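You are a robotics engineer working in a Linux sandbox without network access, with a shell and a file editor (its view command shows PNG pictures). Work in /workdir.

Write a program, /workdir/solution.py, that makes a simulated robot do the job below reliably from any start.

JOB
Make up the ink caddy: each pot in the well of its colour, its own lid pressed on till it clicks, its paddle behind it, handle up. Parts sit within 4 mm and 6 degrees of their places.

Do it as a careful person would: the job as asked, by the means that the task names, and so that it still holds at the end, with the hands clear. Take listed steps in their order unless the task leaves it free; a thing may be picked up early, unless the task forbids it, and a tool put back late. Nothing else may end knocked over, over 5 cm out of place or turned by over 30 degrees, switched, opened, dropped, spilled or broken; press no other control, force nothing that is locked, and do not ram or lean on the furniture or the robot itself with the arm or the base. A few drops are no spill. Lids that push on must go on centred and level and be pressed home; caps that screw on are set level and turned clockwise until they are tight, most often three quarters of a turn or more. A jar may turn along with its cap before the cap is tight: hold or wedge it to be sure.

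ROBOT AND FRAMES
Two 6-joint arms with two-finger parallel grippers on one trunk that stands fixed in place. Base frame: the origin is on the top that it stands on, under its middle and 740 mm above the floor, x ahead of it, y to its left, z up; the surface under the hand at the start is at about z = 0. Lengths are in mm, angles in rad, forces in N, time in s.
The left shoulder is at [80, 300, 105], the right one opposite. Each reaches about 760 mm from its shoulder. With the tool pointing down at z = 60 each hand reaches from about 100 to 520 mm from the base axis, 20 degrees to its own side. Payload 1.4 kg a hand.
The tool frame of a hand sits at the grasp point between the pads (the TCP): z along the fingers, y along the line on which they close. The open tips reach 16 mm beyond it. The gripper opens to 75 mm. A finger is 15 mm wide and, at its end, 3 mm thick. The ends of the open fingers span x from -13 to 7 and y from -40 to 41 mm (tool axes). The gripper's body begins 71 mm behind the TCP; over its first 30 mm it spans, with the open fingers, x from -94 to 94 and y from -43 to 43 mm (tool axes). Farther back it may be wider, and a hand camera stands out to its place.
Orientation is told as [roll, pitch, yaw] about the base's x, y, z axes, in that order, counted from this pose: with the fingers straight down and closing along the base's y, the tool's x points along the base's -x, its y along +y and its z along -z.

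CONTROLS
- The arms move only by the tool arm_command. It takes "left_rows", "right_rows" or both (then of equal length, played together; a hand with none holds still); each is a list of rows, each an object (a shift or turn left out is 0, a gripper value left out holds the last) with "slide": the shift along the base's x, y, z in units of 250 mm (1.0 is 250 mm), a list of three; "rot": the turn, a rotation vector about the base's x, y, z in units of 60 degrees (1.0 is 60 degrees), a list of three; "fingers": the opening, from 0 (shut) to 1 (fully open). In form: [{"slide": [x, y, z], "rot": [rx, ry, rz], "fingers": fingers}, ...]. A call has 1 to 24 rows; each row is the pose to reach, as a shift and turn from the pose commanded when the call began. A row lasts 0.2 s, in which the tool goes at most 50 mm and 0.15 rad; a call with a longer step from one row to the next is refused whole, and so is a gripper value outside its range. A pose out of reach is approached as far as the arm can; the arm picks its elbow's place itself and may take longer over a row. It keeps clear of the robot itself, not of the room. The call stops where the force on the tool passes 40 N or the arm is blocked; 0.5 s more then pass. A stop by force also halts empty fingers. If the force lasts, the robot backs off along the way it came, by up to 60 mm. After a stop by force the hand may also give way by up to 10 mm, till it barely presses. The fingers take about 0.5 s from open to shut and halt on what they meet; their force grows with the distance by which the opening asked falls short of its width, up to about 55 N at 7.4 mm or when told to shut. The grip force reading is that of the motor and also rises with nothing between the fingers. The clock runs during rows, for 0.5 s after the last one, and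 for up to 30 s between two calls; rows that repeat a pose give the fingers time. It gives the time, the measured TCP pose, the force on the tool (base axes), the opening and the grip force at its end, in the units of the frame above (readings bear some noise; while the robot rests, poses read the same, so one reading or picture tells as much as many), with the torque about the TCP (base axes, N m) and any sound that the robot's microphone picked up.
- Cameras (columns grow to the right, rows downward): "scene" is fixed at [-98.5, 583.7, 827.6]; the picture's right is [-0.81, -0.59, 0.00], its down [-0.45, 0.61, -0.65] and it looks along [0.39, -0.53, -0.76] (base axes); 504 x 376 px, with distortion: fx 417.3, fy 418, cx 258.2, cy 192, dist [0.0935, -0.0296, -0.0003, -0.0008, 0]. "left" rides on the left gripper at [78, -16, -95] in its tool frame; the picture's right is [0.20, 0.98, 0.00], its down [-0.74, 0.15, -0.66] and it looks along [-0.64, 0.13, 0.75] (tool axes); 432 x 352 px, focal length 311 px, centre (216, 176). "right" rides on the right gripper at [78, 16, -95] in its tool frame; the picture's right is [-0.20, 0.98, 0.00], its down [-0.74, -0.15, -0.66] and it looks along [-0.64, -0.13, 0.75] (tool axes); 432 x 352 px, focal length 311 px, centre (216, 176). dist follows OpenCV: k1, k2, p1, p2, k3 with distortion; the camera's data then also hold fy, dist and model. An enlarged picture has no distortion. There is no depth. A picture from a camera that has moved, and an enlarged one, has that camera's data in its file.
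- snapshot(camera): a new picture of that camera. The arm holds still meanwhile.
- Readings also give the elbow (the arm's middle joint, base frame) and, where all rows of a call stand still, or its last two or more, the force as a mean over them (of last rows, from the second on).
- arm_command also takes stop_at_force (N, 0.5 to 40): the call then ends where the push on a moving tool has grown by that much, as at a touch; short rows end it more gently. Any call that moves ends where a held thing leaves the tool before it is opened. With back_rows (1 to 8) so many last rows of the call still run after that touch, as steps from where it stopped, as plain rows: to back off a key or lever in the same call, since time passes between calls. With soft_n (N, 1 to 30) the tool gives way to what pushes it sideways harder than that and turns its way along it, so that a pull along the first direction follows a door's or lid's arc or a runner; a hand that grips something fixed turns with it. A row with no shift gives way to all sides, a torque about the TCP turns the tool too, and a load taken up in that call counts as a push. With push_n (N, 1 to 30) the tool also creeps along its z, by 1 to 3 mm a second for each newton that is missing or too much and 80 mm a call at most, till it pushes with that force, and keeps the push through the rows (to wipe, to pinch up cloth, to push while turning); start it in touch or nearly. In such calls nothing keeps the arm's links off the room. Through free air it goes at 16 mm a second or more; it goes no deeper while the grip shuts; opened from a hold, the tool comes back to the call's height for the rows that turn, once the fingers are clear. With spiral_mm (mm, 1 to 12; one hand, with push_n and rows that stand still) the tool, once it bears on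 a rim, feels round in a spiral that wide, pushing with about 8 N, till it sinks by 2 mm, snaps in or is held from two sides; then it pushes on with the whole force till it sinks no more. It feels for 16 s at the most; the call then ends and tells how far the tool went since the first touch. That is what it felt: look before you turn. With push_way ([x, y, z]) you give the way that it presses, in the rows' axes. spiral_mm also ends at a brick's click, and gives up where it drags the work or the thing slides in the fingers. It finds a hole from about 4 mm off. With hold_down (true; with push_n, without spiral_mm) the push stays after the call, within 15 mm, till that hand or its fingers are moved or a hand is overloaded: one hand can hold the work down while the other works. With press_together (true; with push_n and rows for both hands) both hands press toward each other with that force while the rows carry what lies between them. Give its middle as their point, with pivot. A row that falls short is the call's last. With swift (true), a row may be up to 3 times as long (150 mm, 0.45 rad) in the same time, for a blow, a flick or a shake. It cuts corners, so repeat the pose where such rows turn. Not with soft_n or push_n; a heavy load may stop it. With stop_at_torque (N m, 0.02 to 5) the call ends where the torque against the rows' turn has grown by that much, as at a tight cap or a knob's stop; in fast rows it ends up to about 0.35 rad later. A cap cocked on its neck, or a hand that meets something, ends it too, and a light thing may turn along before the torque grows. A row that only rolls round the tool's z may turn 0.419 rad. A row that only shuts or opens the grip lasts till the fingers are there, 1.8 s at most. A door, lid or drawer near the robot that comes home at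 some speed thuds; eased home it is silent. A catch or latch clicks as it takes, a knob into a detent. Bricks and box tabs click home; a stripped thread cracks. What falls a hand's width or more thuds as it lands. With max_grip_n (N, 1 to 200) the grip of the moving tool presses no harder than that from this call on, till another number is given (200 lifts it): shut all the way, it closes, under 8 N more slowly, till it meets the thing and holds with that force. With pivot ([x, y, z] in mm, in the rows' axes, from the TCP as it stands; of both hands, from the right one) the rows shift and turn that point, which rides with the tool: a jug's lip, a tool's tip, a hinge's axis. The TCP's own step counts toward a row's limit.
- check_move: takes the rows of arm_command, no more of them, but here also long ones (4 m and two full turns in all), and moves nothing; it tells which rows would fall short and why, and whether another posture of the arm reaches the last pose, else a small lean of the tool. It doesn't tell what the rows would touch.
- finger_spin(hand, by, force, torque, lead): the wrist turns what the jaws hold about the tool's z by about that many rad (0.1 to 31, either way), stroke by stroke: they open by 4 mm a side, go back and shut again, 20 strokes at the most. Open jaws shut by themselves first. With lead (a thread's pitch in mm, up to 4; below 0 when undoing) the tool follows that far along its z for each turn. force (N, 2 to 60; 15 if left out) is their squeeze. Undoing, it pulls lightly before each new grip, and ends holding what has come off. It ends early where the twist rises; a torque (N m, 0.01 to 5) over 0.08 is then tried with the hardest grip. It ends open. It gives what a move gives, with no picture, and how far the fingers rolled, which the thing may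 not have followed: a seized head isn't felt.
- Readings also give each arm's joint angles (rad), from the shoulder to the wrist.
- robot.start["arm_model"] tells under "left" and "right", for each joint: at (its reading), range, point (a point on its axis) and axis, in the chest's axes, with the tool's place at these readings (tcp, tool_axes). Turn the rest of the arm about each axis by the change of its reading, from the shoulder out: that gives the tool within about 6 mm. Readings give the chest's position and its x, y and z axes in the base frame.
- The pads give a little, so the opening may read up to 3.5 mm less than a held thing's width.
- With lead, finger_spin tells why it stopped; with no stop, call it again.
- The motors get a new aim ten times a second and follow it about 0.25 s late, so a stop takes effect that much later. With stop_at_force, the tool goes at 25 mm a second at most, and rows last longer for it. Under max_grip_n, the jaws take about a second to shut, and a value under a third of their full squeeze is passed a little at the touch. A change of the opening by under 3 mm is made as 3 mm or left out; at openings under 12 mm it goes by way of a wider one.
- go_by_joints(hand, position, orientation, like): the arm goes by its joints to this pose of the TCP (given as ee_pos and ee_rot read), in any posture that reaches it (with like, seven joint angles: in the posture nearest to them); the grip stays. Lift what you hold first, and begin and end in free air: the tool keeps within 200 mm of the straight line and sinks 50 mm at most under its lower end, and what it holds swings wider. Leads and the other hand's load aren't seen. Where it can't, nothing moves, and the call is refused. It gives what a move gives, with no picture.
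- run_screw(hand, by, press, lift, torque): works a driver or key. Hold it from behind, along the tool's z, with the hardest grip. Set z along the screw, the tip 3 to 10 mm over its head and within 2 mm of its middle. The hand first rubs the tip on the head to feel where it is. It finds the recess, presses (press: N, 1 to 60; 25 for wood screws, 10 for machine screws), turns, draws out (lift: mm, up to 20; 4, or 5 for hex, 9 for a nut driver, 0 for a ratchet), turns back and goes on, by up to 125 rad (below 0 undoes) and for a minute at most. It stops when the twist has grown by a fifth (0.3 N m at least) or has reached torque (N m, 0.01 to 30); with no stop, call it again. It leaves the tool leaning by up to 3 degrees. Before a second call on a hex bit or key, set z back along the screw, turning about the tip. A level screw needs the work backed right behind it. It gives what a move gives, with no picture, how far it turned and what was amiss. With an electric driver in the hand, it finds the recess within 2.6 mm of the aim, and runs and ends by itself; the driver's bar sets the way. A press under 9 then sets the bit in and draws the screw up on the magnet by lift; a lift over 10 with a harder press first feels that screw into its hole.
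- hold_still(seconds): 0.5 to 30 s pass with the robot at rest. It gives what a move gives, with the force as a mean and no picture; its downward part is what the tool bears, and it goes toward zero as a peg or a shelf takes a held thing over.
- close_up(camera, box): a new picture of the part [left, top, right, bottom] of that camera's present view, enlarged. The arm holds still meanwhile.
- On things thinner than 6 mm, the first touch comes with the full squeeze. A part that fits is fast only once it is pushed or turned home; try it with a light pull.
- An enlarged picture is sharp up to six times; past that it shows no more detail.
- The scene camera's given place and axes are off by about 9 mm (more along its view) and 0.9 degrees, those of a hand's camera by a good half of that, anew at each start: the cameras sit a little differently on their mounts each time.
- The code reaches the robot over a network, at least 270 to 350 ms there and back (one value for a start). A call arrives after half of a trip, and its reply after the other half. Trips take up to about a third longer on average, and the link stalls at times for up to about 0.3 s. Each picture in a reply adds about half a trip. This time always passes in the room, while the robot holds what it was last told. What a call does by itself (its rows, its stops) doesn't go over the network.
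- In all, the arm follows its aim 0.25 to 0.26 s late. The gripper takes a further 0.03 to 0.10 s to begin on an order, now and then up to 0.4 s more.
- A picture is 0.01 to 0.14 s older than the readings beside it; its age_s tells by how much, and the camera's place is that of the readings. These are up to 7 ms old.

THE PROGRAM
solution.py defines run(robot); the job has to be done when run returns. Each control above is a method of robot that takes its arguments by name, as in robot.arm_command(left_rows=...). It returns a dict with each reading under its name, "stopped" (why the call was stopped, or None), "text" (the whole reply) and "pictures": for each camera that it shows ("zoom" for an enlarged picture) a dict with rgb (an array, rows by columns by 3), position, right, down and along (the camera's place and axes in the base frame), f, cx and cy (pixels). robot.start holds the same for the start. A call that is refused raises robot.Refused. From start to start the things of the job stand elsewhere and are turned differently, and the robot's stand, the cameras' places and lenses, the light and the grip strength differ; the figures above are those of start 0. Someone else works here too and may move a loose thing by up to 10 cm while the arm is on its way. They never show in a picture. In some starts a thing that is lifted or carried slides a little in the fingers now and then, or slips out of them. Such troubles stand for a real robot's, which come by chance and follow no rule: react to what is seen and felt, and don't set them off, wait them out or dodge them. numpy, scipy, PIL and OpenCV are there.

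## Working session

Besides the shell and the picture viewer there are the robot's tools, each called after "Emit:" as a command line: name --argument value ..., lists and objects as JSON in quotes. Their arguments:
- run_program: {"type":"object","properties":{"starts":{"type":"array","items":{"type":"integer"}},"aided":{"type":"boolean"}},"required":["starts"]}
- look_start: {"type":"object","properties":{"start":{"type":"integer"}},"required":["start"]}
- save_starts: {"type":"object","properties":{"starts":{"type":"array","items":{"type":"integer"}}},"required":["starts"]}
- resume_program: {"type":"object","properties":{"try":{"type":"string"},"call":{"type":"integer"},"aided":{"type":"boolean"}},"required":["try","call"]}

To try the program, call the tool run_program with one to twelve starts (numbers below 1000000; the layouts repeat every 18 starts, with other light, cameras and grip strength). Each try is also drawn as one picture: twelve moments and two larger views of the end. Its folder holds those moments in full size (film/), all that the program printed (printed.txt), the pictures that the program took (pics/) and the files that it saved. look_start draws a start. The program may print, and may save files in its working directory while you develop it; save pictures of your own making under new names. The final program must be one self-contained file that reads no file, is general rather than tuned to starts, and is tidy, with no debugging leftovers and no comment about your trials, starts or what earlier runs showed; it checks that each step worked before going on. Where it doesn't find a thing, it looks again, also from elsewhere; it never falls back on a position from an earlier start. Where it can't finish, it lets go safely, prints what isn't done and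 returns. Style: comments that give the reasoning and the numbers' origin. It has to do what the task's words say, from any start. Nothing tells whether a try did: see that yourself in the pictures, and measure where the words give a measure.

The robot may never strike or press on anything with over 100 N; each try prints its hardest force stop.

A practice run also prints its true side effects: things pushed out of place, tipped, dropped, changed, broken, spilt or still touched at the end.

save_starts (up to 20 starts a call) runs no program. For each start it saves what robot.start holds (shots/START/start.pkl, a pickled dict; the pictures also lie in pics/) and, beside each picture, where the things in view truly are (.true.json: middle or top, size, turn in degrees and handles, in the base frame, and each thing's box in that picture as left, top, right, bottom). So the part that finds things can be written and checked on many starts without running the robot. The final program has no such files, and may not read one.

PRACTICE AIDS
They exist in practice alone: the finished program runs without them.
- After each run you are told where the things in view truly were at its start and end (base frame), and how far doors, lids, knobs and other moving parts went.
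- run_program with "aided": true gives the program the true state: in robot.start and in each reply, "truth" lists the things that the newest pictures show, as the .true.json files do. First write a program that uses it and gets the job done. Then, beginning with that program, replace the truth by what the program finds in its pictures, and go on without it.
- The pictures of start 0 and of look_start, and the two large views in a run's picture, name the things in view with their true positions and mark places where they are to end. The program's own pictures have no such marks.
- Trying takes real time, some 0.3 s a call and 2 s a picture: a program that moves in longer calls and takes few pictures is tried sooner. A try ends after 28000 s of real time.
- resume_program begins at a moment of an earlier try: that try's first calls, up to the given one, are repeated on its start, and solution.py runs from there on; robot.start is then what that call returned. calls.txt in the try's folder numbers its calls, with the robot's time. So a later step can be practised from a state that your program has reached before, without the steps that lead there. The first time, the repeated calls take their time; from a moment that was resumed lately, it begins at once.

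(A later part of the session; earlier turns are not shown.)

Emit:
run_program --starts '[2]' --aided true

```text
start 2: the program ran to its end; ended at 5 s after 10 calls; force stops 0; side effects: none; picture: runs/003_start2/film.png
truly, at the start (base frame, mm): ink caddy middle [309.0, -51.0, 25.0], turned -99.0 degrees; blue ink pot middle [366.0, 298.0, 35.0], turned -89.0 degrees; blue ink paddle middle [361.0, -416.0, 59.0], turned -90.0 degrees; yellow ink pot middle [245.0, 342.0, 35.0], turned -89.0 degrees; yellow ink paddle middle [361.0, -278.0, 59.0], turned -90.0 degrees; red ink pot middle [358.0, 385.0, 35.0], turned 88.0 degrees; red ink paddle middle [361.0, -370.0, 59.0], turned -90.0 degrees; white ink pot middle [352.0, 223.0, 35.0], turned -89.0 degrees; black ink pot middle [247.0, 252.0, 35.0], turned -89.0 degrees; black ink paddle middle [361.0, -324.0, 59.0], turned -90.0 degrees; yellow pot lid middle [280.0, -292.0, 16.0], turned -90.0 degrees; red pot lid middle [200.0, -330.0, 16.0], turned -90.0 degrees; white pot lid middle [280.0, -370.0, 16.0], turned -90.0 degrees; pot board middle [291.0, 297.0, 5.0], turned -89.0 degrees; lid board middle [275.0, -370.0, 19.0], turned -90.0 degrees; caddy leaflet middle [533.0, -49.0, 133.0], turned -89.0 degrees
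truly, at the end (base frame, mm): ink caddy middle [309.0, -51.0, 25.0], turned -99.0 degrees; blue ink pot middle [366.0, 298.0, 35.0], turned -89.0 degrees; blue ink paddle middle [361.0, -416.0, 59.0], turned -90.0 degrees; yellow ink pot middle [245.0, 342.0, 35.0], turned -89.0 degrees; yellow ink paddle middle [361.0, -278.0, 59.0], turned -90.0 degrees; red ink pot middle [358.0, 385.0, 35.0], turned 88.0 degrees; red ink paddle middle [361.0, -370.0, 59.0], turned -90.0 degrees; white ink pot middle [352.0, 223.0, 35.0], turned -89.0 degrees; black ink pot middle [247.0, 252.0, 35.0], turned -89.0 degrees; black ink paddle middle [361.0, -324.0, 59.0], turned -90.0 degrees; yellow pot lid middle [280.0, -292.0, 16.0], turned -90.0 degrees; red pot lid middle [200.0, -330.0, 16.0], turned -90.0 degrees; white pot lid middle [280.0, -370.0, 16.0], turned -90.0 degrees; pot board middle [291.0, 297.0, 5.0], turned -89.0 degrees; lid board middle [275.0, -370.0, 19.0], turned -90.0 degrees; caddy leaflet middle [533.0, -49.0, 133.0], turned -89.0 degrees
rray([ 0.7653, -0.158 ,  0.624 ]), 'along': array([ 0.6107, -0.1278, -0.7814]), 'f': 311.1, 'cx': 216.0, 'cy': 176.0, 'age_s': 0.137, 'rgb': (352, 432, 3)}
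dict_keys(['stopped', 'text', '1.00 times; it has an f, cx and cy of its own', 'truth', 'pictures'])
[{'name': 'ink caddy', 'centre': [309.0, -51.0, 25.0], 'size': [330.0, 126.0, 50.0], 'yaw': -99.0, 'tilt': 0, 'foot_top_z': [0.0, 50.0]}, {'name': 'blue ink pot', 'centre': [366.0, 298.0, 35.0], 'size': [45.0, 45.0, 52.0], 'yaw': -89.0, 'tilt': 0, 'foot_top_z': [9.0, 61.0]}, {'name': 'blue ink paddle', 'centre': [361.0, -416.0, 59.0], 'size': [20.0, 10.0, 100.0], 'yaw': -90.0, 'tilt': 2, 'foot_top_z': [9.0, 109.0]}, {'name': 'yellow ink pot', 'centre': [245.0, 342.0, 35.0], 'size': [45.0, 45.0, 52.0], 'yaw': -89.0, 'tilt': 0, 'foot_top_z': [9.0, 61.0]}, {'name': 'yellow ink paddle', 'centre': [361.0, -278.0, 59.0], 'size': [20.0, 10.0, 100.0], 'yaw': -90.0, 'tilt': 2, 'foot_top_z': [9.0, 109.0]}, {'name': 'red ink pot', 'centre': [358.0, 385.0, 35.0], 'size': [45.0, 45.0, 52.0], 'yaw': 88.0, 'tilt': 0, 'foot_top_z': [9.0, 61.0]}, {'name': 'red ink paddle', 'centre': [361.0, -370.0, 59.0], 'size': [20.0, 10.0, 100.0], 'yaw': -90.0, 'tilt': 2, 'foot_top_z': [9.0, 109.0]}, {'name': 'white ink pot', 'centre': [352.0, 223.0, 35.0], 'size': [45.0, 45.0, 52.0], 'yaw': -89.0, 'tilt': 0, 'foot_top_z': [9.0, 61.0]}, {'name': 'black ink pot', 'centre': [247.0, 252.0, 35.0], 'size': [45.0, 45.0, 52.0], 'yaw': -89.0, 'tilt': 0, 'foot_top_z': [9.0, 61.0]}, {'name': 'black ink paddle', 'centre': [361.0, -324.0, 59.0], 'size': [20.0, 10.0, 100.0], 'yaw': -90.0, 'tilt': 2, 'foot_top_z': [9.0, 109.0]}, {'name': 'yellow pot lid', 'centre': [280.0, -292.0, 16.0], 'size': [50.0, 50.0, 14.0], 'yaw': -90.0, 'tilt': 0, 'foot_top_z': [9.0, 23.0]}, {'name': 'red pot lid', 'centre': [200.0, -330.0, 16.0], 'size': [50.0, 50.0, 14.0], 'yaw': -90.0, 'tilt': 0, 'foot_top_z': [9.0, 23.0]}, {'name': 'white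 pot lid', 'centre': [280.0, -370.0, 16.0], 'size': [50.0, 50.0, 14.0], 'yaw': -90.0, 'tilt': 0, 'foot_top_z': [9.0, 23.0]}, {'name': 'pot board', 'centre': [291.0, 297.0, 5.0], 'size': [240.0, 240.0, 9.0], 'yaw': -89.0, 'tilt': 0, 'foot_top_z': [0.0, 9.0]}, {'name': 'lid board', 'centre': [275.0, -370.0, 19.0], 'size': [240.0, 240.0, 37.0], 'yaw': -90.0, 'tilt': 0, 'foot_top_z': [0.0, 37.0]}, {'name': 'caddy leaflet', 'centre': [533.0, -49.0, 133.0], 'size': [420.0, 193.0, 265.0], 'yaw': -89.0, 'tilt': 0, 'foot_top_z': [0.0, 265.0]}]
```

```bash
cd /workdir; ls -R runs/003_start2; cat runs/003_start2/printed.txt | cut -c1-500 | head -40; cat runs/003_start2/calls.txt
```

```text
runs/003_start2:
calls.txt
film
film.png
pics
printed.txt
solution.py

runs/003_start2/film:
00_0s.png
01_0s.png
02_0s.png
03_0s.png
04_0s.png
05_0s.png
06_5s.png
07_5s.png
08_5s.png
09_5s.png
10_5s.png
11_5s.png

runs/003_start2/pics:
000_left.json
000_left.png
000_right.json
000_right.png
000_scene.json
000_scene.png
001_zoom.json
001_zoom.png
002_zoom.json
002_zoom.png
003_zoom.json
003_zoom.png
004_zoom.json
004_zoom.png
005_zoom.json
005_zoom.png
006_zoom.json
006_zoom.png
007_zoom.json
007_zoom.png
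008_zoom.json
008_zoom.png
009_zoom.json
009_zoom.png
010_zoom.json
010_zoom.png
2.88 times; it has an f, cx and cy of its own
{'position': array([-82.4,  -5.2, 622.3]), 'right': array([-0.0668, -0.9978,  0.    ]), 'down': array([-0.8304,  0.0556, -0.5544]), 'along': array([ 0.5531, -0.0371, -0.8323]), 'f': 726.1, 'cx': 253.6, 'cy': 424.6, 'age_s': 0.141, 'rgb': (376, 504, 3)}
3.62 times; it has an f, cx and cy of its own
{'position': array([-82.4,  -5.2, 622.3]), 'right': array([-0.0668, -0.9978,  0.    ]), 'down': array([-0.8304,  0.0556, -0.5544]), 'along': array([ 0.5531, -0.0371, -0.8323]), 'f': 913.7, 'cx': 227.5, 'cy': 177.3, 'age_s': 0.141, 'rgb': (376, 504, 3)}
4.24 times; it has an f, cx and cy of its own
{'position': array([-82.4,  -5.2, 622.3]), 'right': array([-0.0668, -0.9978,  0.    ]), 'down': array([-0.8304,  0.0556, -0.5544]), 'along': array([ 0.5531, -0.0371, -0.8323]), 'f': 1067.7, 'cx': 758.0, 'cy': 133.9, 'age_s': 0.121, 'rgb': (376, 504, 3)}
3.81 times; it has an f, cx and cy of its own
{'position': array([-82.4,  -5.2, 622.3]), 'right': array([-0.0668, -0.9978,  0.    ]), 'down': array([-0.8304,  0.0556, -0.5544]), 'along': array([ 0.5531, -0.0371, -0.8323]), 'f': 959.5, 'cx': -181.8, 'cy': 195.4, 'age_s': 0.111, 'rgb': (376, 504, 3)}
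6.03 times; it has an f, cx and cy of its own
{'position': array([-82.4,  -5.2, 622.3]), 'right': array([-0.0668, -0.9978,  0.    ]), 'down': array([-0.8304,  0.0556, -0.5544]), 'along': array([ 0.5531, -0.0371, -0.8323]), 'f': 1519.3, 'cx': 18.8, 'cy': 835.1, 'age_s': 0.121, 'rgb': (376, 504, 3)}
5.96 times; it has an f, cx and cy of its own
{'position': array([-82.4,  -5.2, 622.3]), 'right': array([-0.0668, -0.9978,  0.    ]), 'down': array([-0.8304,  0.0556, -0.5544]), 'along': array([ 0.5531, -0.0371, -0.8323]), 'f': 1501.7, 'cx': 20.1, 'cy': 511.6, 'age_s': 0.141, 'rgb': (376, 504, 3)}
5.96 times; it has an f, cx and cy of its own
{'position': array([-82.4,  -5.2, 622.3]), 'right': array([-0.0668, -0.9978,  0.    ]), 'down': array([-0.8304,  0.0556, -0.5544]), 'along': array([ 0.5531, -0.0371, -0.8323]), 'f': 1501.7, 'cx': 462.3, 'cy': 511.6, 'age_s': 0.114, 'rgb': (376, 504, 3)}
6.03 times; it has an f, cx and cy of its own
{'position': array([-82.4,  -5.2, 622.3]), 'right': array([-0.0668, -0.9978,  0.    ]), 'down': array([-0.8304,  0.0556, -0.5544]), 'along': array([ 0.5531, -0.0371, -0.8323]), 'f': 1519.3, 'cx': 463.3, 'cy': 835.1, 'age_s': 0.141, 'rgb': (376, 504, 3)}
{'position': array([321.2, 279.6, 211. ]), 'right': array([-0.2022,  0.9793, -0.0045]), 'down': array([0.7476, 0.1573, 0.6453]), 'along': array([ 0.6326,  0.1271, -0.7639]), 'f': 622.2, 'cx': 232.0, 'cy': 352.0, 'age_s': 0.11, 'rgb': (352, 432, 3)}
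{'position': array([ 321. , -279.1,  219.8]), 'right': array([ 0.2033,  0.9791, -0.0013]), 'down': array([ 0.7653, -0.158 ,  0.624 ]), 'along': array([ 0.6107, -0.1278, -0.7814]), 'f': 311.1, 'cx': 216.0, 'cy': 176.0, 'age_s': 0.137, 'rgb': (352, 432, 3)}
dict_keys(['stopped', 'text', '1.00 times; it has an f, cx and cy of its own', 'truth', 'pictures'])
[{'name': 'ink caddy', 'centre': [309.0, -51.0, 25.0], 'size': [330.0, 126.0, 50.0], 'yaw': -99.0, 'tilt': 0, 'foot_top_z': [0.0, 50.0]}, {'name': 'blue ink pot', 'centre': [366.0, 298.0, 35.0], 'size': [45.0, 45.0, 52.0], 'yaw': -89.0, 'tilt': 0, 'foot_top_z': [9.0, 61.0]}, {'name': 'blue ink paddle', 'centre': [361.0, -416.0, 59.0], 'size': [20.0, 10.0, 100.0], 'yaw': -90.0, 'tilt': 2, 'foot_top_z': [9.0, 109.0]}, {'name': 'yellow ink pot', 'centre': [245.0, 342.0, 35.0], 'size': [45.0, 45.0, 
1 0.2 s close_up
2 0.7 s close_up
3 1.3 s close_up
4 1.8 s close_up
5 2.3 s close_up
6 2.8 s close_up
7 3.3 s close_up
8 3.9 s close_up
9 4.4 s close_up
10 4.9 s close_up
```

View /workdir/runs/003_start2/film.png

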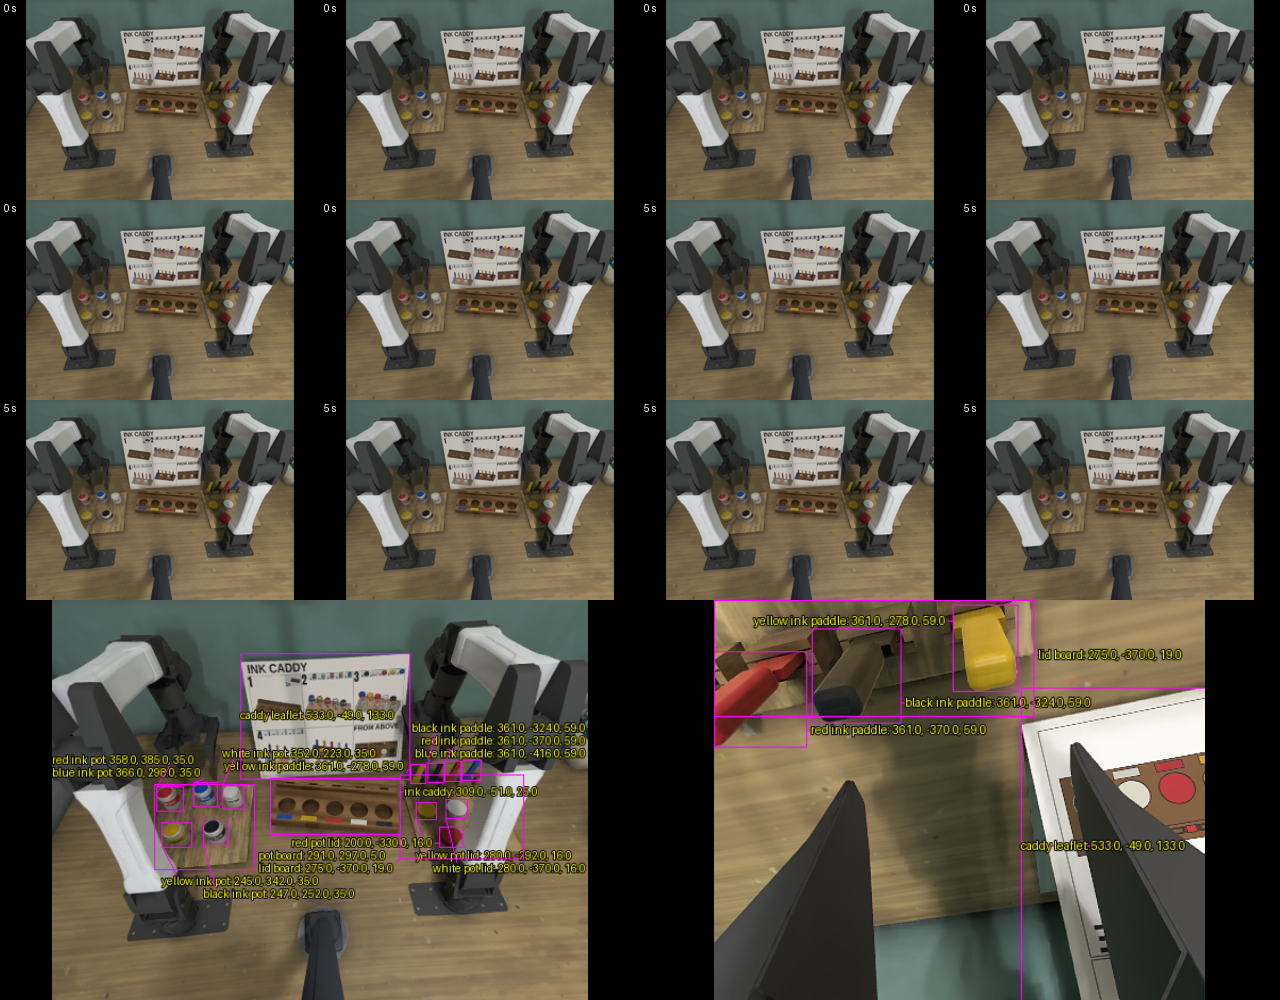

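```bash
cd /workdir; cat > mont.py <<'E'
import sys
from PIL import Image, ImageDraw
def mont(files,out,cols=3,scale=1.0,label=True):
    ims=[Image.open(f).convert('RGB') for f in files]
    w=int(max(i.width for i in ims)*scale);h=int(max(i.height for i in ims)*scale)
    rows=(len(ims)+cols-1)//cols
    M=Image.new('RGB',(w*cols,h*rows))
    for k,(i,f) in enumerate(zip(ims,files)):
        i=i.resize((int(i.width*scale),int(i.height*scale)),Image.LANCZOS)
        if label: ImageDraw.Draw(i).text((3,3),f.split('/')[-1],fill=(255,0,255))
        M.paste(i,(w*(k%cols),h*(k//cols)))
    M.save(out)
if __name__=='__main__':
    mont(sys.argv[4:],sys.argv[1],int(sys.argv[2]),float(sys.argv[3]))
E
P=runs/003_start2/pics; python3 mont.py pics/m.png 2 1.5 $P/00[1-4]_zoom.png;  python3 mont.py pics/m2.png 2 1.5 $P/008_zoom.png $P/005_zoom.png $P/007_zoom.png $P/006_zoom.png
```

```text
(no output)
```

View /workdir/pics/m.png

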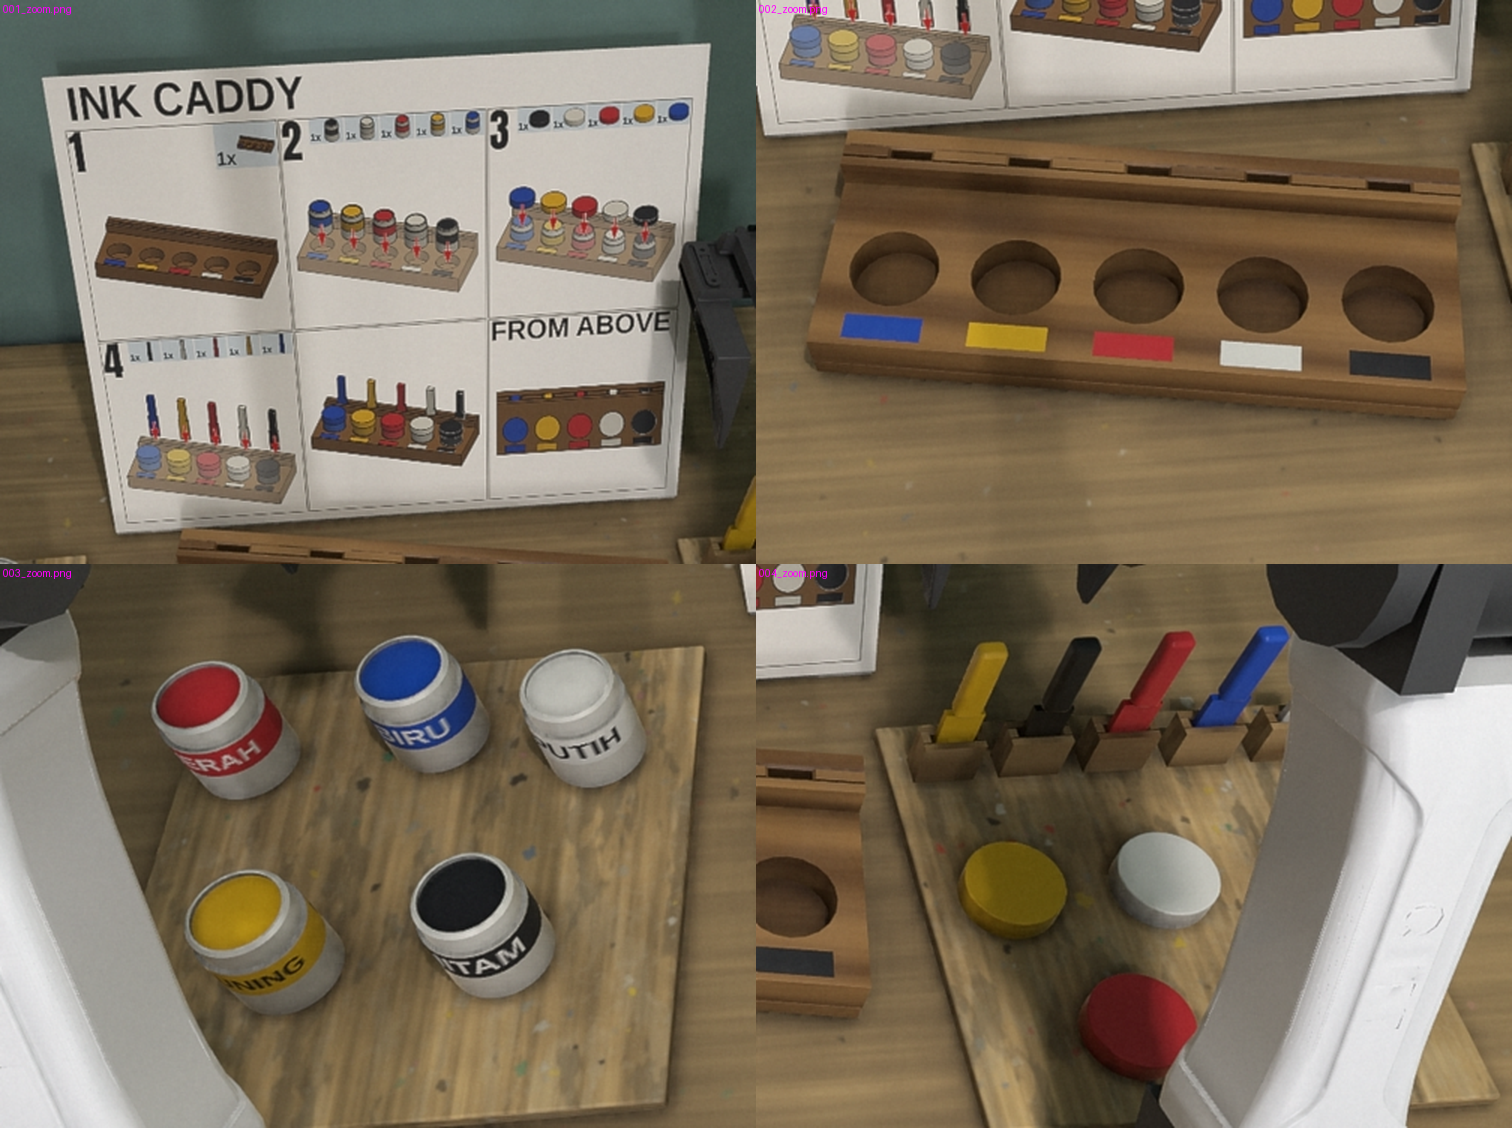

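View /workdir/pics/m2.png

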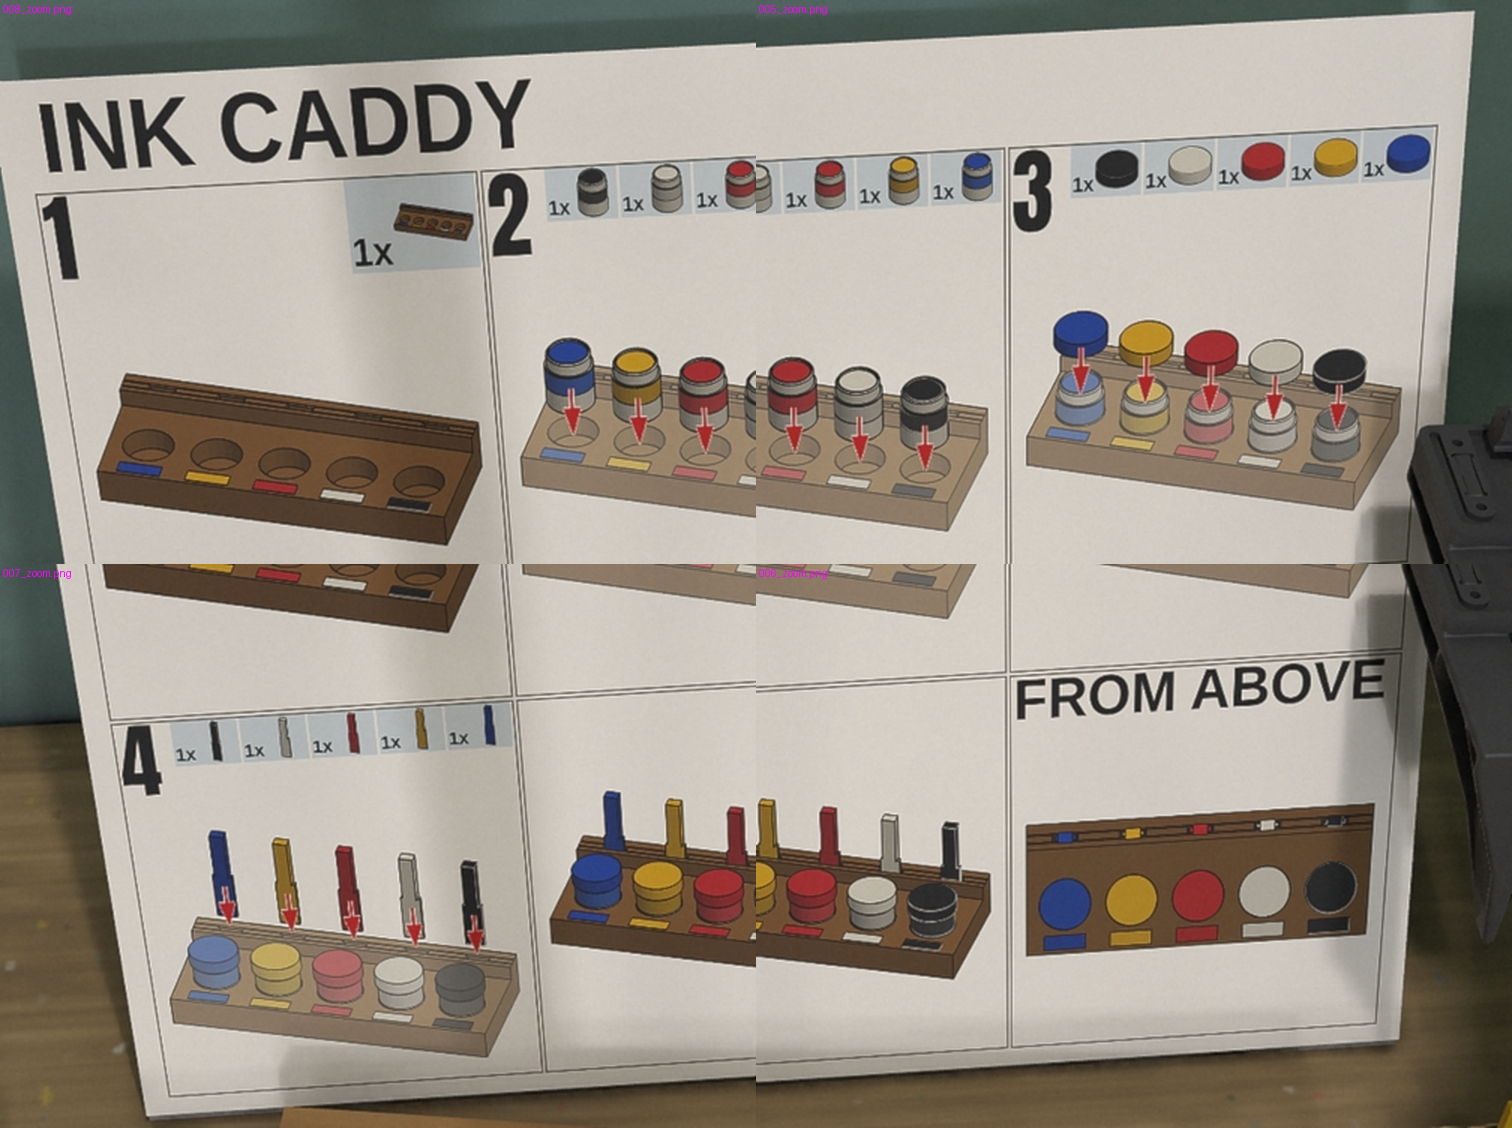

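```bash
cd /workdir; cat > kin.py <<'E'
import numpy as np, pickle
from scipy.spatial.transform import Rotation as Rot
from scipy.optimize import least_squares
R0=np.diag([-1.,1,-1])
class Kin:
    def __init__(s,start,side):
        m=start['arm_model'][side]
        s.idx=[0,1,3,4,5,6]
        s.at=np.array(m['at'])[s.idx]; s.rng=np.array(m['range'])[s.idx]
        s.c=np.array(start['chest position'])
        s.pt=np.array(m['point'])[s.idx]+s.c; s.ax=np.array(m['axis'])[s.idx]
        s.ax/=np.linalg.norm(s.ax,axis=1)[:,None]
        s.p=np.array(m['tcp'])+s.c; s.R=Rot.from_matrix(np.array(m['tool_axes']).T).as_matrix()
    def fk(s,q,pts=False):
        R=np.eye(3);t=np.zeros(3);P=[];A=[]
        for i in range(6):
            P.append(R@s.pt[i]+t);A.append(R@s.ax[i])
            Ri=Rot.from_rotvec(s.ax[i]*(q[i]-s.at[i])).as_matrix()
            t=t+R@(s.pt[i]-Ri@s.pt[i]);R=R@Ri
        if pts: return R@s.p+t,R@s.R,np.array(P),np.array(A)
        return R@s.p+t,R@s.R
    def ik(s,p,R,q0=None):
        def f(q):
            a,B=s.fk(q)
            return np.r_[a-p,200*Rot.from_matrix(B@R.T).as_rotvec()]
        r=least_squares(f,s.at if q0 is None else q0,bounds=(s.rng[:,0],s.rng[:,1]))
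        return r.x,np.linalg.norm(r.fun)
def tool(yaw,tilt):
    return Rot.from_euler('ZY',[yaw,-tilt],degrees=True).as_matrix()@R0
if __name__=='__main__':
    st=pickle.load(open('shots/0/start.pkl','rb'))
    k=Kin(st,'left')
    for z in (25,60,110,160,220):
        out=[]
        for tilt in (-30,-20,-10,0,10,20,30,40):
            ok=[r for r in range(100,700,10) if (lambda x:x[1]<0.5 and x[0][2]>0.3)(k.ik(np.array([60+r,300,z]),tool(0,tilt)))]
            out.append((tilt,(min(ok),max(ok)) if ok else None))
        print(z,out)
E
python3 kin.py
cat > solution.py <<'E'
import numpy as np, time, os
def run(robot):
    print(os.getcwd(), os.listdir('.'))
    try:
        import kin
        print('import ok')
    except Exception as e: print(e)
    t=time.time()
    def show(r):
        nonlocal t
        print(round(time.time()-t,2),r['t'],r['stopped'],list(r.get('pictures',{})),r['left_ee_pos'],r['left_ee_rot'],r['left_wrist_force'],r['right_ee_pos'],r['right_ee_rot'],r['right_wrist_force']);t=time.time()
    def mv(d,n=1,**k):
        rows=[{'slide':list(np.array(d)/250*(i+1)/n)} for i in range(n)]
        r=robot.arm_command(left_rows=rows,right_rows=rows,**k);show(r);return r
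    r=mv([0,0,0]);print(r['text'])
    r=mv([-50,0,50],3);print(r['text'])
    r=robot.hold_still(seconds=1);show(r);print(r['text'])
    for ax in range(3):
        for sg in (1,-1):
            for i in range(5):
                d=np.zeros(3);d[ax]=2*sg
                mv(d)
    r=robot.check_move(left_rows=[{'slide':[0,-2,0]}]);print(r['text'])
E
```

```text
25 [(-30, (100, 290)), (-20, (100, 350)), (-10, (100, 410)), (0, (100, 460)), (10, (100, 500)), (20, (100, 550)), (30, (100, 590)), (40, (100, 630))]
60 [(-30, (100, 240)), (-20, (100, 310)), (-10, (100, 380)), (0, (100, 440)), (10, (100, 490)), (20, (100, 530)), (30, (100, 580)), (40, (100, 620))]
110 [(-30, None), (-20, (100, 220)), (-10, (100, 320)), (0, (100, 400)), (10, (100, 460)), (20, (100, 510)), (30, (100, 560)), (40, (100, 600))]
160 [(-30, None), (-20, None), (-10, None), (0, (130, 320)), (10, (100, 410)), (20, (100, 480)), (30, (100, 530)), (40, (100, 580))]
220 [(-30, None), (-20, None), (-10, None), (0, None), (10, None), (20, (140, 410)), (30, (100, 480)), (40, (100, 530))]
```

Emit:
run_program --starts '[2]'

```text
start 2: the program ran to its end; ended at 37 s after 34 calls; force stops 0; side effects: none; picture: runs/004_start2/film.png
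truly, at the start (base frame, mm): ink caddy middle [309.0, -51.0, 25.0], turned -99.0 degrees; blue ink pot middle [366.0, 298.0, 35.0], turned -89.0 degrees; blue ink paddle middle [361.0, -416.0, 59.0], turned -90.0 degrees; yellow ink pot middle [245.0, 342.0, 35.0], turned -89.0 degrees; yellow ink paddle middle [361.0, -278.0, 59.0], turned -90.0 degrees; red ink pot middle [358.0, 385.0, 35.0], turned 88.0 degrees; red ink paddle middle [361.0, -370.0, 59.0], turned -90.0 degrees; white ink pot middle [352.0, 223.0, 35.0], turned -89.0 degrees; black ink pot middle [247.0, 252.0, 35.0], turned -89.0 degrees; black ink paddle middle [361.0, -324.0, 59.0], turned -90.0 degrees; yellow pot lid middle [280.0, -292.0, 16.0], turned -90.0 degrees; red pot lid middle [200.0, -330.0, 16.0], turned -90.0 degrees; white pot lid middle [280.0, -370.0, 16.0], turned -90.0 degrees; pot board middle [291.0, 297.0, 5.0], turned -89.0 degrees; lid board middle [275.0, -370.0, 19.0], turned -90.0 degrees; caddy leaflet middle [533.0, -49.0, 133.0], turned -89.0 degrees
truly, at the end (base frame, mm): ink caddy middle [309.0, -51.0, 25.0], turned -99.0 degrees; blue ink pot middle [366.0, 298.0, 35.0], turned -89.0 degrees; blue ink paddle middle [361.0, -416.0, 59.0], turned -90.0 degrees; yellow ink pot middle [245.0, 342.0, 35.0], turned -89.0 degrees; yellow ink paddle middle [361.0, -278.0, 59.0], turned -90.0 degrees; red ink pot middle [358.0, 385.0, 35.0], turned 88.0 degrees; red ink paddle middle [361.0, -370.0, 59.0], turned -90.0 degrees; white ink pot middle [352.0, 223.0, 35.0], turned -89.0 degrees; white ink paddle middle [361.0, -462.0, 59.0], turned -90.0 degrees; black ink pot middle [247.0, 252.0, 35.0], turned -89.0 degrees; black ink paddle middle [361.0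, -324.0, 59.0], turned -90.0 degrees; blue pot lid middle [280.0, -448.0, 16.0], turned -90.0 degrees; yellow pot lid middle [280.0, -292.0, 16.0], turned -90.0 degrees; red pot lid middle [200.0, -330.0, 16.0], turned -90.0 degrees; white pot lid middle [280.0, -370.0, 16.0], turned -90.0 degrees; pot board middle [291.0, 297.0, 5.0], turned -89.0 degrees
1.0, 1.5] [356.8, -289.0, 156.6] [0.007, 0.042, 0.002] [-0.8, -0.9, -1.0]
0.34 20.6 None [] [348.6, 303.0, 163.5] [-0.007, 0.024, 0.0] [4.0, -1.4, 1.3] [356.7, -286.9, 156.6] [0.007, 0.042, 0.002] [1.3, -0.8, 0.3]
0.32 21.6 None [] [348.5, 302.5, 163.5] [-0.007, 0.024, 0.0] [3.2, -0.9, 0.7] [356.7, -288.4, 156.6] [0.007, 0.042, -0.002] [3.5, 0.7, 1.0]
0.5 22.7 None [] [348.4, 301.4, 163.2] [-0.007, 0.024, -0.004] [1.0, 0.6, -1.4] [356.7, -288.6, 156.6] [0.007, 0.042, 0.0] [4.7, 1.3, 1.7]
0.33 23.8 None [] [348.5, 300.9, 163.2] [-0.007, 0.024, 0.0] [1.8, 0.7, 0.6] [356.8, -289.7, 156.6] [0.007, 0.042, 0.0] [3.6, 0.5, 1.2]
0.32 24.9 None [] [348.6, 299.4, 163.2] [-0.007, 0.024, 0.0] [1.0, 1.6, 0.9] [356.9, -291.8, 156.6] [0.007, 0.042, 0.0] [2.5, 0.4, -0.2]
0.33 25.9 None [] [348.9, 296.8, 163.3] [-0.007, 0.023, -0.002] [3.8, 0.9, 1.5] [356.9, -293.9, 156.7] [0.007, 0.042, -0.002] [3.2, 0.5, 1.1]
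0.33 27.0 None [] [348.3, 296.6, 163.4] [-0.007, 0.026, -0.002] [-1.6, 1.6, -3.1] [356.6, -293.8, 156.8] [0.007, 0.043, 0.0] [2.2, 0.8, 1.3]
0.45 28.1 None [] [347.9, 296.7, 163.7] [-0.007, 0.026, -0.002] [0.7, 0.5, -0.6] [356.3, -294.0, 157.2] [0.007, 0.04, -0.002] [2.3, 0.5, -0.2]
0.28 29.1 None [] [348.1, 296.4, 163.8] [-0.009, 0.024, -0.002] [1.5, -0.1, -1.2] [356.3, -294.0, 157.2] [0.007, 0.04, -0.002] [2.6, 1.0, -0.1]
0.26 30.2 None [] [348.1, 296.4, 163.9] [-0.009, 0.024, -0.002] [1.7, 1.5, -0.7] [355.9, -294.1, 157.8] [0.007, 0.04, -0.002] [1.8, 0.4, -0.6]
0.28 31.2 None [] [347.7, 296.1, 164.6] [-0.009, 0.024, -0.002] [1.2, 1.4, -0.5] [355.6, -293.9, 160.6] [0.007, 0.03, -0.002] [6.0, -0.3, 1.4]
0.28 32.3 None [] [347.8, 296.2, 164.5] [-0.009, 0.024, -0.002] [0.7, 0.8, -0.3] [355.4, -294.1, 160.6] [0.007, 0.031, -0.002] [1.5, 0.6, 0.9]
0.45 33.3 None [] [348.1, 296.2, 164.5] [-0.009, 0.022, -0.002] [3.1, 1.5, 0.8] [355.5, -294.0, 160.5] [0.007, 0.031, -0.002] [2.4, 0.3, 1.8]
0.29 34.4 None [] [347.6, 296.1, 163.8] [-0.009, 0.021, -0.002] [3.4, 0.2, 2.2] [355.0, -294.1, 159.8] [0.007, 0.033, -0.002] [5.0, -0.7, 3.8]
0.29 35.4 None [] [347.6, 296.2, 162.6] [-0.009, 0.021, -0.002] [3.4, 0.6, 2.0] [354.9, -294.2, 157.6] [0.007, 0.035, -0.002] [2.4, 1.2, 1.8]
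0.29 36.5 None [] [347.4, 296.1, 160.3] [-0.009, 0.021, -0.002] [4.9, 0.8, 2.5] [354.7, -294.1, 154.8] [0.007, 0.036, -0.002] [6.1, 0.6, 3.8]
left hand would fall short: row 1 (row 1: joint 4 at its end (1 is at the shoulder); short by 337.0 mm and 0.0 rad; no clear posture reaches the last pose from here)
```

```bash
cd /workdir; cat runs/004_start2/printed.txt | cut -c1-220; ls runs/004_start2/pics
```

```text
/workdir/runs/004_start2 ['.link', 'solution.py', 'printed.txt', 'pics']
No module named 'kin'
0.27 0.9 None [] [397.7, 295.2, 115.0] [-0.007, 0.014, -0.002] [-0.2, 0.3, -0.1] [394.0, -295.1, 122.1] [0.007, 0.042, 0.0] [-0.1, 0.3, -0.5]
t: 0.9
left_ee_pos: [397.7, 295.2, 115.0]
left_ee_rot: [-0.007, 0.014, -0.002]
left_wrist_force: [-0.2, 0.3, -0.1]
left_mean force: [-0.1, 0.02, 0.02]
left_torque: [-0.01, -0.04, -0.01]
left_gripper_width: 75.0
left_gripper_force: 0.1
left_joint angles: [0.01, 0.442, 0.0, 1.326, 1.388, 1.564, 0.009]
left_elbow: [193.0, 299.0, 344.0]
right_ee_pos: [394.0, -295.1, 122.1]
right_ee_rot: [0.007, 0.042, 0.0]
right_wrist_force: [-0.1, 0.3, -0.5]
right_mean force: [0.28, 0.24, 0.18]
right_torque: [-0.01, -0.04, 0.01]
right_gripper_width: 75.0
right_gripper_force: 0.0
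right_joint angles: [0.009, 0.457, 0.0, 1.281, 1.445, 1.564, 0.009]
right_elbow: [195.9, -298.9, 341.9]
left joints allow a turn about the tool's z of: [2.094, -2.094]
right joints allow a turn about the tool's z of: [2.094, -2.094]
chest position: [0.1, -0.0, 105.0]
chest axes: [[1.0, 0.0, 0.0], [0.0, 1.0, 0.0], [0.0, 0.0, 1.0]]
head pan, tilt: [-0.066, 0.983]
0.42 2.4 None [] [352.6, 294.7, 162.7] [-0.007, 0.009, -0.004] [2.9, 0.1, 0.8] [359.9, -295.6, 157.1] [0.007, 0.035, 0.0] [4.2, -1.0, 1.9]
t: 2.4
left_ee_pos: [352.6, 294.7, 162.7]
left_ee_rot: [-0.007, 0.009, -0.004]
left_wrist_force: [2.9, 0.1, 0.8]
left_torque: [0.01, -0.09, -0.05]
left_gripper_width: 75.0
left_gripper_force: 0.0
left_joint angles: [0.012, 0.271, 0.0, 1.37, 1.511, 1.564, 0.009]
left_elbow: [150.0, 299.2, 358.8]
right_ee_pos: [359.9, -295.6, 157.1]
right_ee_rot: [0.007, 0.035, 0.0]
right_wrist_force: [4.2, -1.0, 1.9]
right_torque: [0.0, -0.04, 0.01]
right_gripper_width: 75.0
right_gripper_force: 0.0
right_joint angles: [0.009, 0.321, 0.0, 1.33, 1.525, 1.564, 0.01]
right_elbow: [163.0, -299.0, 356.2]
right hand out of reach, approached as far as the arm can: row 3 (row 3: joint 4 at its end (1 is at the shoulder); short by 17.0 mm and 0.0 rad)
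left joints allow a turn about the tool's z of: [2.094, -2.094]
right joints allow a turn about the tool's z of: [2.094, -2.094]
chest position: [0.1, -0.0, 105.0]
chest axes: [[1.0, 0.0, 0.0], [0.0, 1.0, 0.0], [0.0, 0.0, 1.0]]
head pan, tilt: [-0.066, 0.983]
0.43 4.3 None [] [352.5, 295.2, 162.5] [-0.007, 0.01, -0.002] [2.5, 0.1, 2.1] [359.7, -295.6, 157.0] [0.007, 0.035, 0.0] [3.5, -0.1, 0.9]
t: 4.3
left_ee_pos: [352.5, 295.2, 162.5]
left_ee_rot: [-0.007, 0.01, -0.002]
left_wrist_force: [2.5, 0.1, 2.1]
left_mean force: [4.0, -0.16, 1.79]
left_torque: [-0.02, -0.01, -0.02]
left_gripper_width: 75.0
left_gripper_force: 0.0
left_joint angles: [0.01, 0.271, 0.0, 1.37, 1.511, 1.564, 0.009]
left_elbow: [150.0, 299.2, 358.8]
right_ee_pos: [359.7, -295.6, 157.0]
right_ee_rot: [0.007, 0.035, 0.0]
right_wrist_force: [3.5, -0.1, 0.9]
right_mean force: [4.31, 0.22, 1.46]
right_torque: [0.01, 0.02, 0.0]
right_gripper_width: 75.0
right_gripper_force: 0.1
right_joint angles: [0.009, 0.321, 0.0, 1.33, 1.525, 1.564, 0.01]
right_elbow: [163.0, -299.0, 356.2]
chest position: [0.1, -0.0, 105.0]
chest axes: [[1.0, 0.0, 0.0], [0.0, 1.0, 0.0], [0.0, 0.0, 1.0]]
head pan, tilt: [-0.066, 0.983]
0.29 5.4 None [] [352.2, 295.2, 162.4] [-0.007, 0.01, -0.002] [1.0, 0.4, -0.4] [359.7, -295.4, 157.0] [0.007, 0.035, 0.0] [2.4, 0.2, 1.3]
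0.47 6.5 None [] [351.6, 294.9, 163.4] [-0.007, 0.016, -0.002] [-4.1, 0.2, -2.9] [359.6, -295.6, 157.1] [0.007, 0.036, 0.0] [-1.0, -0.2, -1.4]
0.32 7.5 None [] [352.8, 294.8, 165.1] [-0.007, 0.007, -0.002] [-4.8, -0.7, -2.1] [359.7, -295.5, 157.2] [0.007, 0.036, 0.0] [-3.4, -0.3, -2.2]
0.33 8.6 None [] [354.0, 295.4, 165.3] [-0.007, 0.007, 0.0] [-4.4, 0.0, -2.8] [360.8, -295.5, 158.0] [0.007, 0.033, 0.0] [-3.9, -0.5, -2.2]
0.33 9.6 None [] [356.4, 295.3, 165.1] [-0.007, 0.009, -0.002] [-5.5, -1.3, -3.0] [362.1, -295.3, 157.7] [0.007, 0.031, 0.0] [-3.5, 0.3, -1.9]
0.36 10.8 None [] [356.6, 295.5, 165.2] [-0.007, 0.007, 0.0] [-0.8, -1.1, 0.9] [362.1, -295.0, 158.0] [0.007, 0.03, 0.0] [0.7, 0.1, 0.8]
0.48 11.8 None [] [356.5, 295.4, 165.2] [-0.007, 0.007, -0.002] [3.2, 0.1, 0.9] [362.1, -295.6, 157.9] [0.007, 0.03, 0.0] [4.1, -0.9, 3.1]
0.34 12.9 None [] [353.9, 295.4, 162.7] [-0.007, 0.021, -0.002] [4.0, 0.2, 2.2] [361.8, -295.2, 157.8] [0.007, 0.031, 0.0] [3.2, 0.2, 1.5]
0.33 14.1 None [] [350.9, 294.6, 163.1] [-0.007, 0.022, -0.004] [5.8, -0.7, 2.7] [358.7, -294.8, 156.5] [0.007, 0.04, 0.002] [-0.5, 0.2, 0.0]
0.36 15.2 None [] [348.4, 294.4, 163.6] [-0.007, 0.024, -0.004] [3.4, 2.1, 1.1] [358.5, -295.0, 156.6] [0.007, 0.04, 0.002] [4.6, -0.2, 1.5]
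0.34 16.4 None [] [348.8, 296.0, 163.4] [-0.007, 0.024, 0.0] [3.6, -0.8, 2.5] [358.5, -294.6, 156.5] [0.007, 0.04, 0.002] [5.0, -0.5, 1.4]
0.47 17.4 None [] [348.7, 297.1, 163.2] [-0.007, 0.024, -0.002] [2.6, -1.0, 0.7] [357.5, -292.8, 156.5] [0.007, 0.042, 0.002] [3.7, 0.0, 2.0]
0.33 18.5 None [] [348.6, 298.9, 163.4] [-0.007, 0.024, 0.0] [2.4, -1.1, 1.8] [357.2, -291.0, 156.3] [0.007, 0.042, 0.002] [3.1, -0.5, 1.8]
0.32 19.5 None [] [348.6, 301.2, 163.3] [-0.007, 0.024, 0.0] [3.3, -1.0, 1.5] [356.8, -289.0, 156.6] [0.007, 0.042, 0.002] [-0.8, -0.9, -1.0]
0.34 20.6 None [] [348.6, 303.0, 163.5] [-0.007, 0.024, 0.0] [4.0, -1.4, 1.3] [356.7, -286.9, 156.6] [0.007, 0.042, 0.002] [1.3, -0.8, 0.3]
0.32 21.6 None [] [348.5, 302.5, 163.5] [-0.007, 0.024, 0.0] [3.2, -0.9, 0.7] [356.7, -288.4, 156.6] [0.007, 0.042, -0.002] [3.5, 0.7, 1.0]
0.5 22.7 None [] [348.4, 301.4, 163.2] [-0.007, 0.024, -0.004] [1.0, 0.6, -1.4] [356.7, -288.6, 156.6] [0.007, 0.042, 0.0] [4.7, 1.3, 1.7]
0.33 23.8 None [] [348.5, 300.9, 163.2] [-0.007, 0.024, 0.0] [1.8, 0.7, 0.6] [356.8, -289.7, 156.6] [0.007, 0.042, 0.0] [3.6, 0.5, 1.2]
0.32 24.9 None [] [348.6, 299.4, 163.2] [-0.007, 0.024, 0.0] [1.0, 1.6, 0.9] [356.9, -291.8, 156.6] [0.007, 0.042, 0.0] [2.5, 0.4, -0.2]
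0.33 25.9 None [] [348.9, 296.8, 163.3] [-0.007, 0.023, -0.002] [3.8, 0.9, 1.5] [356.9, -293.9, 156.7] [0.007, 0.042, -0.002] [3.2, 0.5, 1.1]
0.33 27.0 None [] [348.3, 296.6, 163.4] [-0.007, 0.026, -0.002] [-1.6, 1.6, -3.1] [356.6, -293.8, 156.8] [0.007, 0.043, 0.0] [2.2, 0.8, 1.3]
0.45 28.1 None [] [347.9, 296.7, 163.7] [-0.007, 0.026, -0.002] [0.7, 0.5, -0.6] [356.3, -294.0, 157.2] [0.007, 0.04, -0.002] [2.3, 0.5, -0.2]
0.28 29.1 None [] [348.1, 296.4, 163.8] [-0.009, 0.024, -0.002] [1.5, -0.1, -1.2] [356.3, -294.0, 157.2] [0.007, 0.04, -0.002] [2.6, 1.0, -0.1]
0.26 30.2 None [] [348.1, 296.4, 163.9] [-0.009, 0.024, -0.002] [1.7, 1.5, -0.7] [355.9, -294.1, 157.8] [0.007, 0.04, -0.002] [1.8, 0.4, -0.6]
0.28 31.2 None [] [347.7, 296.1, 164.6] [-0.009, 0.024, -0.002] [1.2, 1.4, -0.5] [355.6, -293.9, 160.6] [0.007, 0.03, -0.002] [6.0, -0.3, 1.4]
0.28 32.3 None [] [347.8, 296.2, 164.5] [-0.009, 0.024, -0.002] [0.7, 0.8, -0.3] [355.4, -294.1, 160.6] [0.007, 0.031, -0.002] [1.5, 0.6, 0.9]
0.45 33.3 None [] [348.1, 296.2, 164.5] [-0.009, 0.022, -0.002] [3.1, 1.5, 0.8] [355.5, -294.0, 160.5] [0.007, 0.031, -0.002] [2.4, 0.3, 1.8]
0.29 34.4 None [] [347.6, 296.1, 163.8] [-0.009, 0.021, -0.002] [3.4, 0.2, 2.2] [355.0, -294.1, 159.8] [0.007, 0.033, -0.002] [5.0, -0.7, 3.8]
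0.29 35.4 None [] [347.6, 296.2, 162.6] [-0.009, 0.021, -0.002] [3.4, 0.6, 2.0] [354.9, -294.2, 157.6] [0.007, 0.035, -0.002] [2.4, 1.2, 1.8]
0.29 36.5 None [] [347.4, 296.1, 160.3] [-0.009, 0.021, -0.002] [4.9, 0.8, 2.5] [354.7, -294.1, 154.8] [0.007, 0.036, -0.002] [6.1, 0.6, 3.8]
left hand would fall short: row 1 (row 1: joint 4 at its end (1 is at the shoulder); short by 337.0 mm and 0.0 rad; no clear posture reaches the last pose from here)
000_left.json
000_left.png
000_right.json
000_right.png
000_scene.json
000_scene.png
```

```bash
cd /workdir; cat > exp.py <<'E'
import numpy as np, pickle, time
from scipy.spatial.transform import Rotation as Rot
from kin import Kin, tool, R0
def rv(R): return Rot.from_matrix(R).as_rotvec()
def Rm(v): return Rot.from_rotvec(v).as_matrix()
LOG=[]
class Arm:
    def __init__(s,robot,side):
        s.robot=robot;s.side=side;s.k=Kin(robot.start,side);s.read(robot.start)
        s.cp,s.cR=s.p.copy(),s.R.copy();s.cq=s.q.copy()
        s.base=np.array([60,300 if side=='left' else -300.])
    def read(s,r):
        s.p=np.array(r[s.side+'_ee_pos']);s.R=Rot.from_euler('xyz',r[s.side+'_ee_rot']).as_matrix()@R0
        s.q=np.array(r[s.side+'_joint angles'])[[0,1,3,4,5,6]];s.F=np.array(r[s.side+'_wrist_force']);s.w=r[s.side+'_gripper_width'];s.r=r
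    def send(s,poses,fingers=None,**kw):
        rows=[]
        for p,R in poses:
            row={'slide':[float(x) for x in (p-s.cp)/250],'rot':[float(x) for x in rv(R@s.cR.T)/(np.pi/3)]}
            if fingers is not None: row['fingers']=fingers
            rows.append(row)
        r=s.robot.arm_command(**{s.side+'_rows':rows},**kw)
        s.read(r);s.cp,s.cR=poses[-1][0].copy(),poses[-1][1].copy();s.cq=s.k.ik(s.cp,s.cR,s.cq)[0]
        for l in r['text'].split('\n'):
            if ':' not in l or 'reach' in l or 'sound' in l or 'stop' in l: print('   >>',l)
        LOG.append(dict(kind='move',side=s.side,cp=s.cp,cR=s.cR,cq=s.cq,p=s.p,R=s.R,q=s.q,F=s.F,w=s.w,text=r['text']))
        return r
    def joints(s,q,fingers=None,**kw):
        a,A=s.k.fk(s.cq);b,B=s.k.fk(q)
        n=int(max(np.linalg.norm(b-a)/30,np.linalg.norm(rv(B@A.T))/0.1,np.abs(q-s.cq).max()/0.1))+1
        P=[s.k.fk(s.cq+(q-s.cq)*(i+1)/n) for i in range(n)]
        for i in range(0,n,24): r=s.send(P[i:i+24],fingers,**kw)
        return r
    def go(s,p,yaw,tilt,fingers=None,roll=0):
        p=np.array(p,float)
        if yaw is None: yaw=np.degrees(np.arctan2(*(p[:2]-s.base)[::-1]))
        R=tool(yaw,tilt)@Rm([0,0,np.radians(roll)])
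        q,e=s.k.ik(p,R,s.cq)
        if e>1: print('unreachable',p,yaw,tilt,e);return None
        return s.joints(q,fingers)
    def line(s,d,step=20,fingers=None,**kw):
        d=np.array(d,float);n=int(np.linalg.norm(d)/step)+1
        return s.send([(s.cp+d*(i+1)/n,s.cR) for i in range(n)],fingers,**kw)
    def snap(s,tag='',box=None):
        r=s.robot.snapshot(camera=s.side) if box is None else s.robot.close_up(camera=s.side,box=box)
        pic=list(r['pictures'].values())[0]
        LOG.append(dict(kind='pic',tag=tag,side=s.side,pic=pic,p=s.p,R=s.R,q=s.q,cq=s.cq,F=s.F,w=s.w,truth=r.get('truth'),box=box))
        return pic
def save(robot):
    pickle.dump(dict(start=robot.start,log=LOG),open('log.pkl','wb'))
E
cat > solution.py <<'E'
import sys; sys.path.insert(0,'/workdir')
from exp import *
def run(robot):
    T={t['name']:t for t in robot.start['truth']}
    c=np.array(T['ink caddy']['centre'])
    t0=time.time()
    for side,sg in (('left',1),('right',-1)):
        a=Arm(robot,side)
        a.line([0,0,25])
        a.go([330,sg*300,170],0,10); a.snap('home')
        a.go([230,sg*330,165],0,5); a.snap('board')
        a.go([200,sg*330,230],0,25); a.snap('board')
        a.go([270,sg*330,150],0,0); a.snap('board')
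        for (dx,dy,z,yaw,tilt) in [(-60,90,170,None,10),(-40,60,150,0,5),(-40,0,150,0,10),(-100,0,230,0,25),(-100,30,230,None,25),(-10,64,100,None,0),(-10,64,100,0,0),(-10,0,100,None,10),(-10,128,100,None,0),(30,64,130,0,10),(-10,-50,110,None,25),(0,30,110,-sg*80,10)]:
            if a.go([c[0]+dx,c[1]+sg*dy,z],yaw,tilt) is not None:
                a.snap('caddy')
                print(side,a.cp.round(1),a.p,(a.q-a.cq).round(4),a.F,round(time.time()-t0))
        a.go([280,sg*200,170],None,10)
        a.go([280,sg*330,170],0,10)
    save(robot)
E
```

```text
(no output)
```

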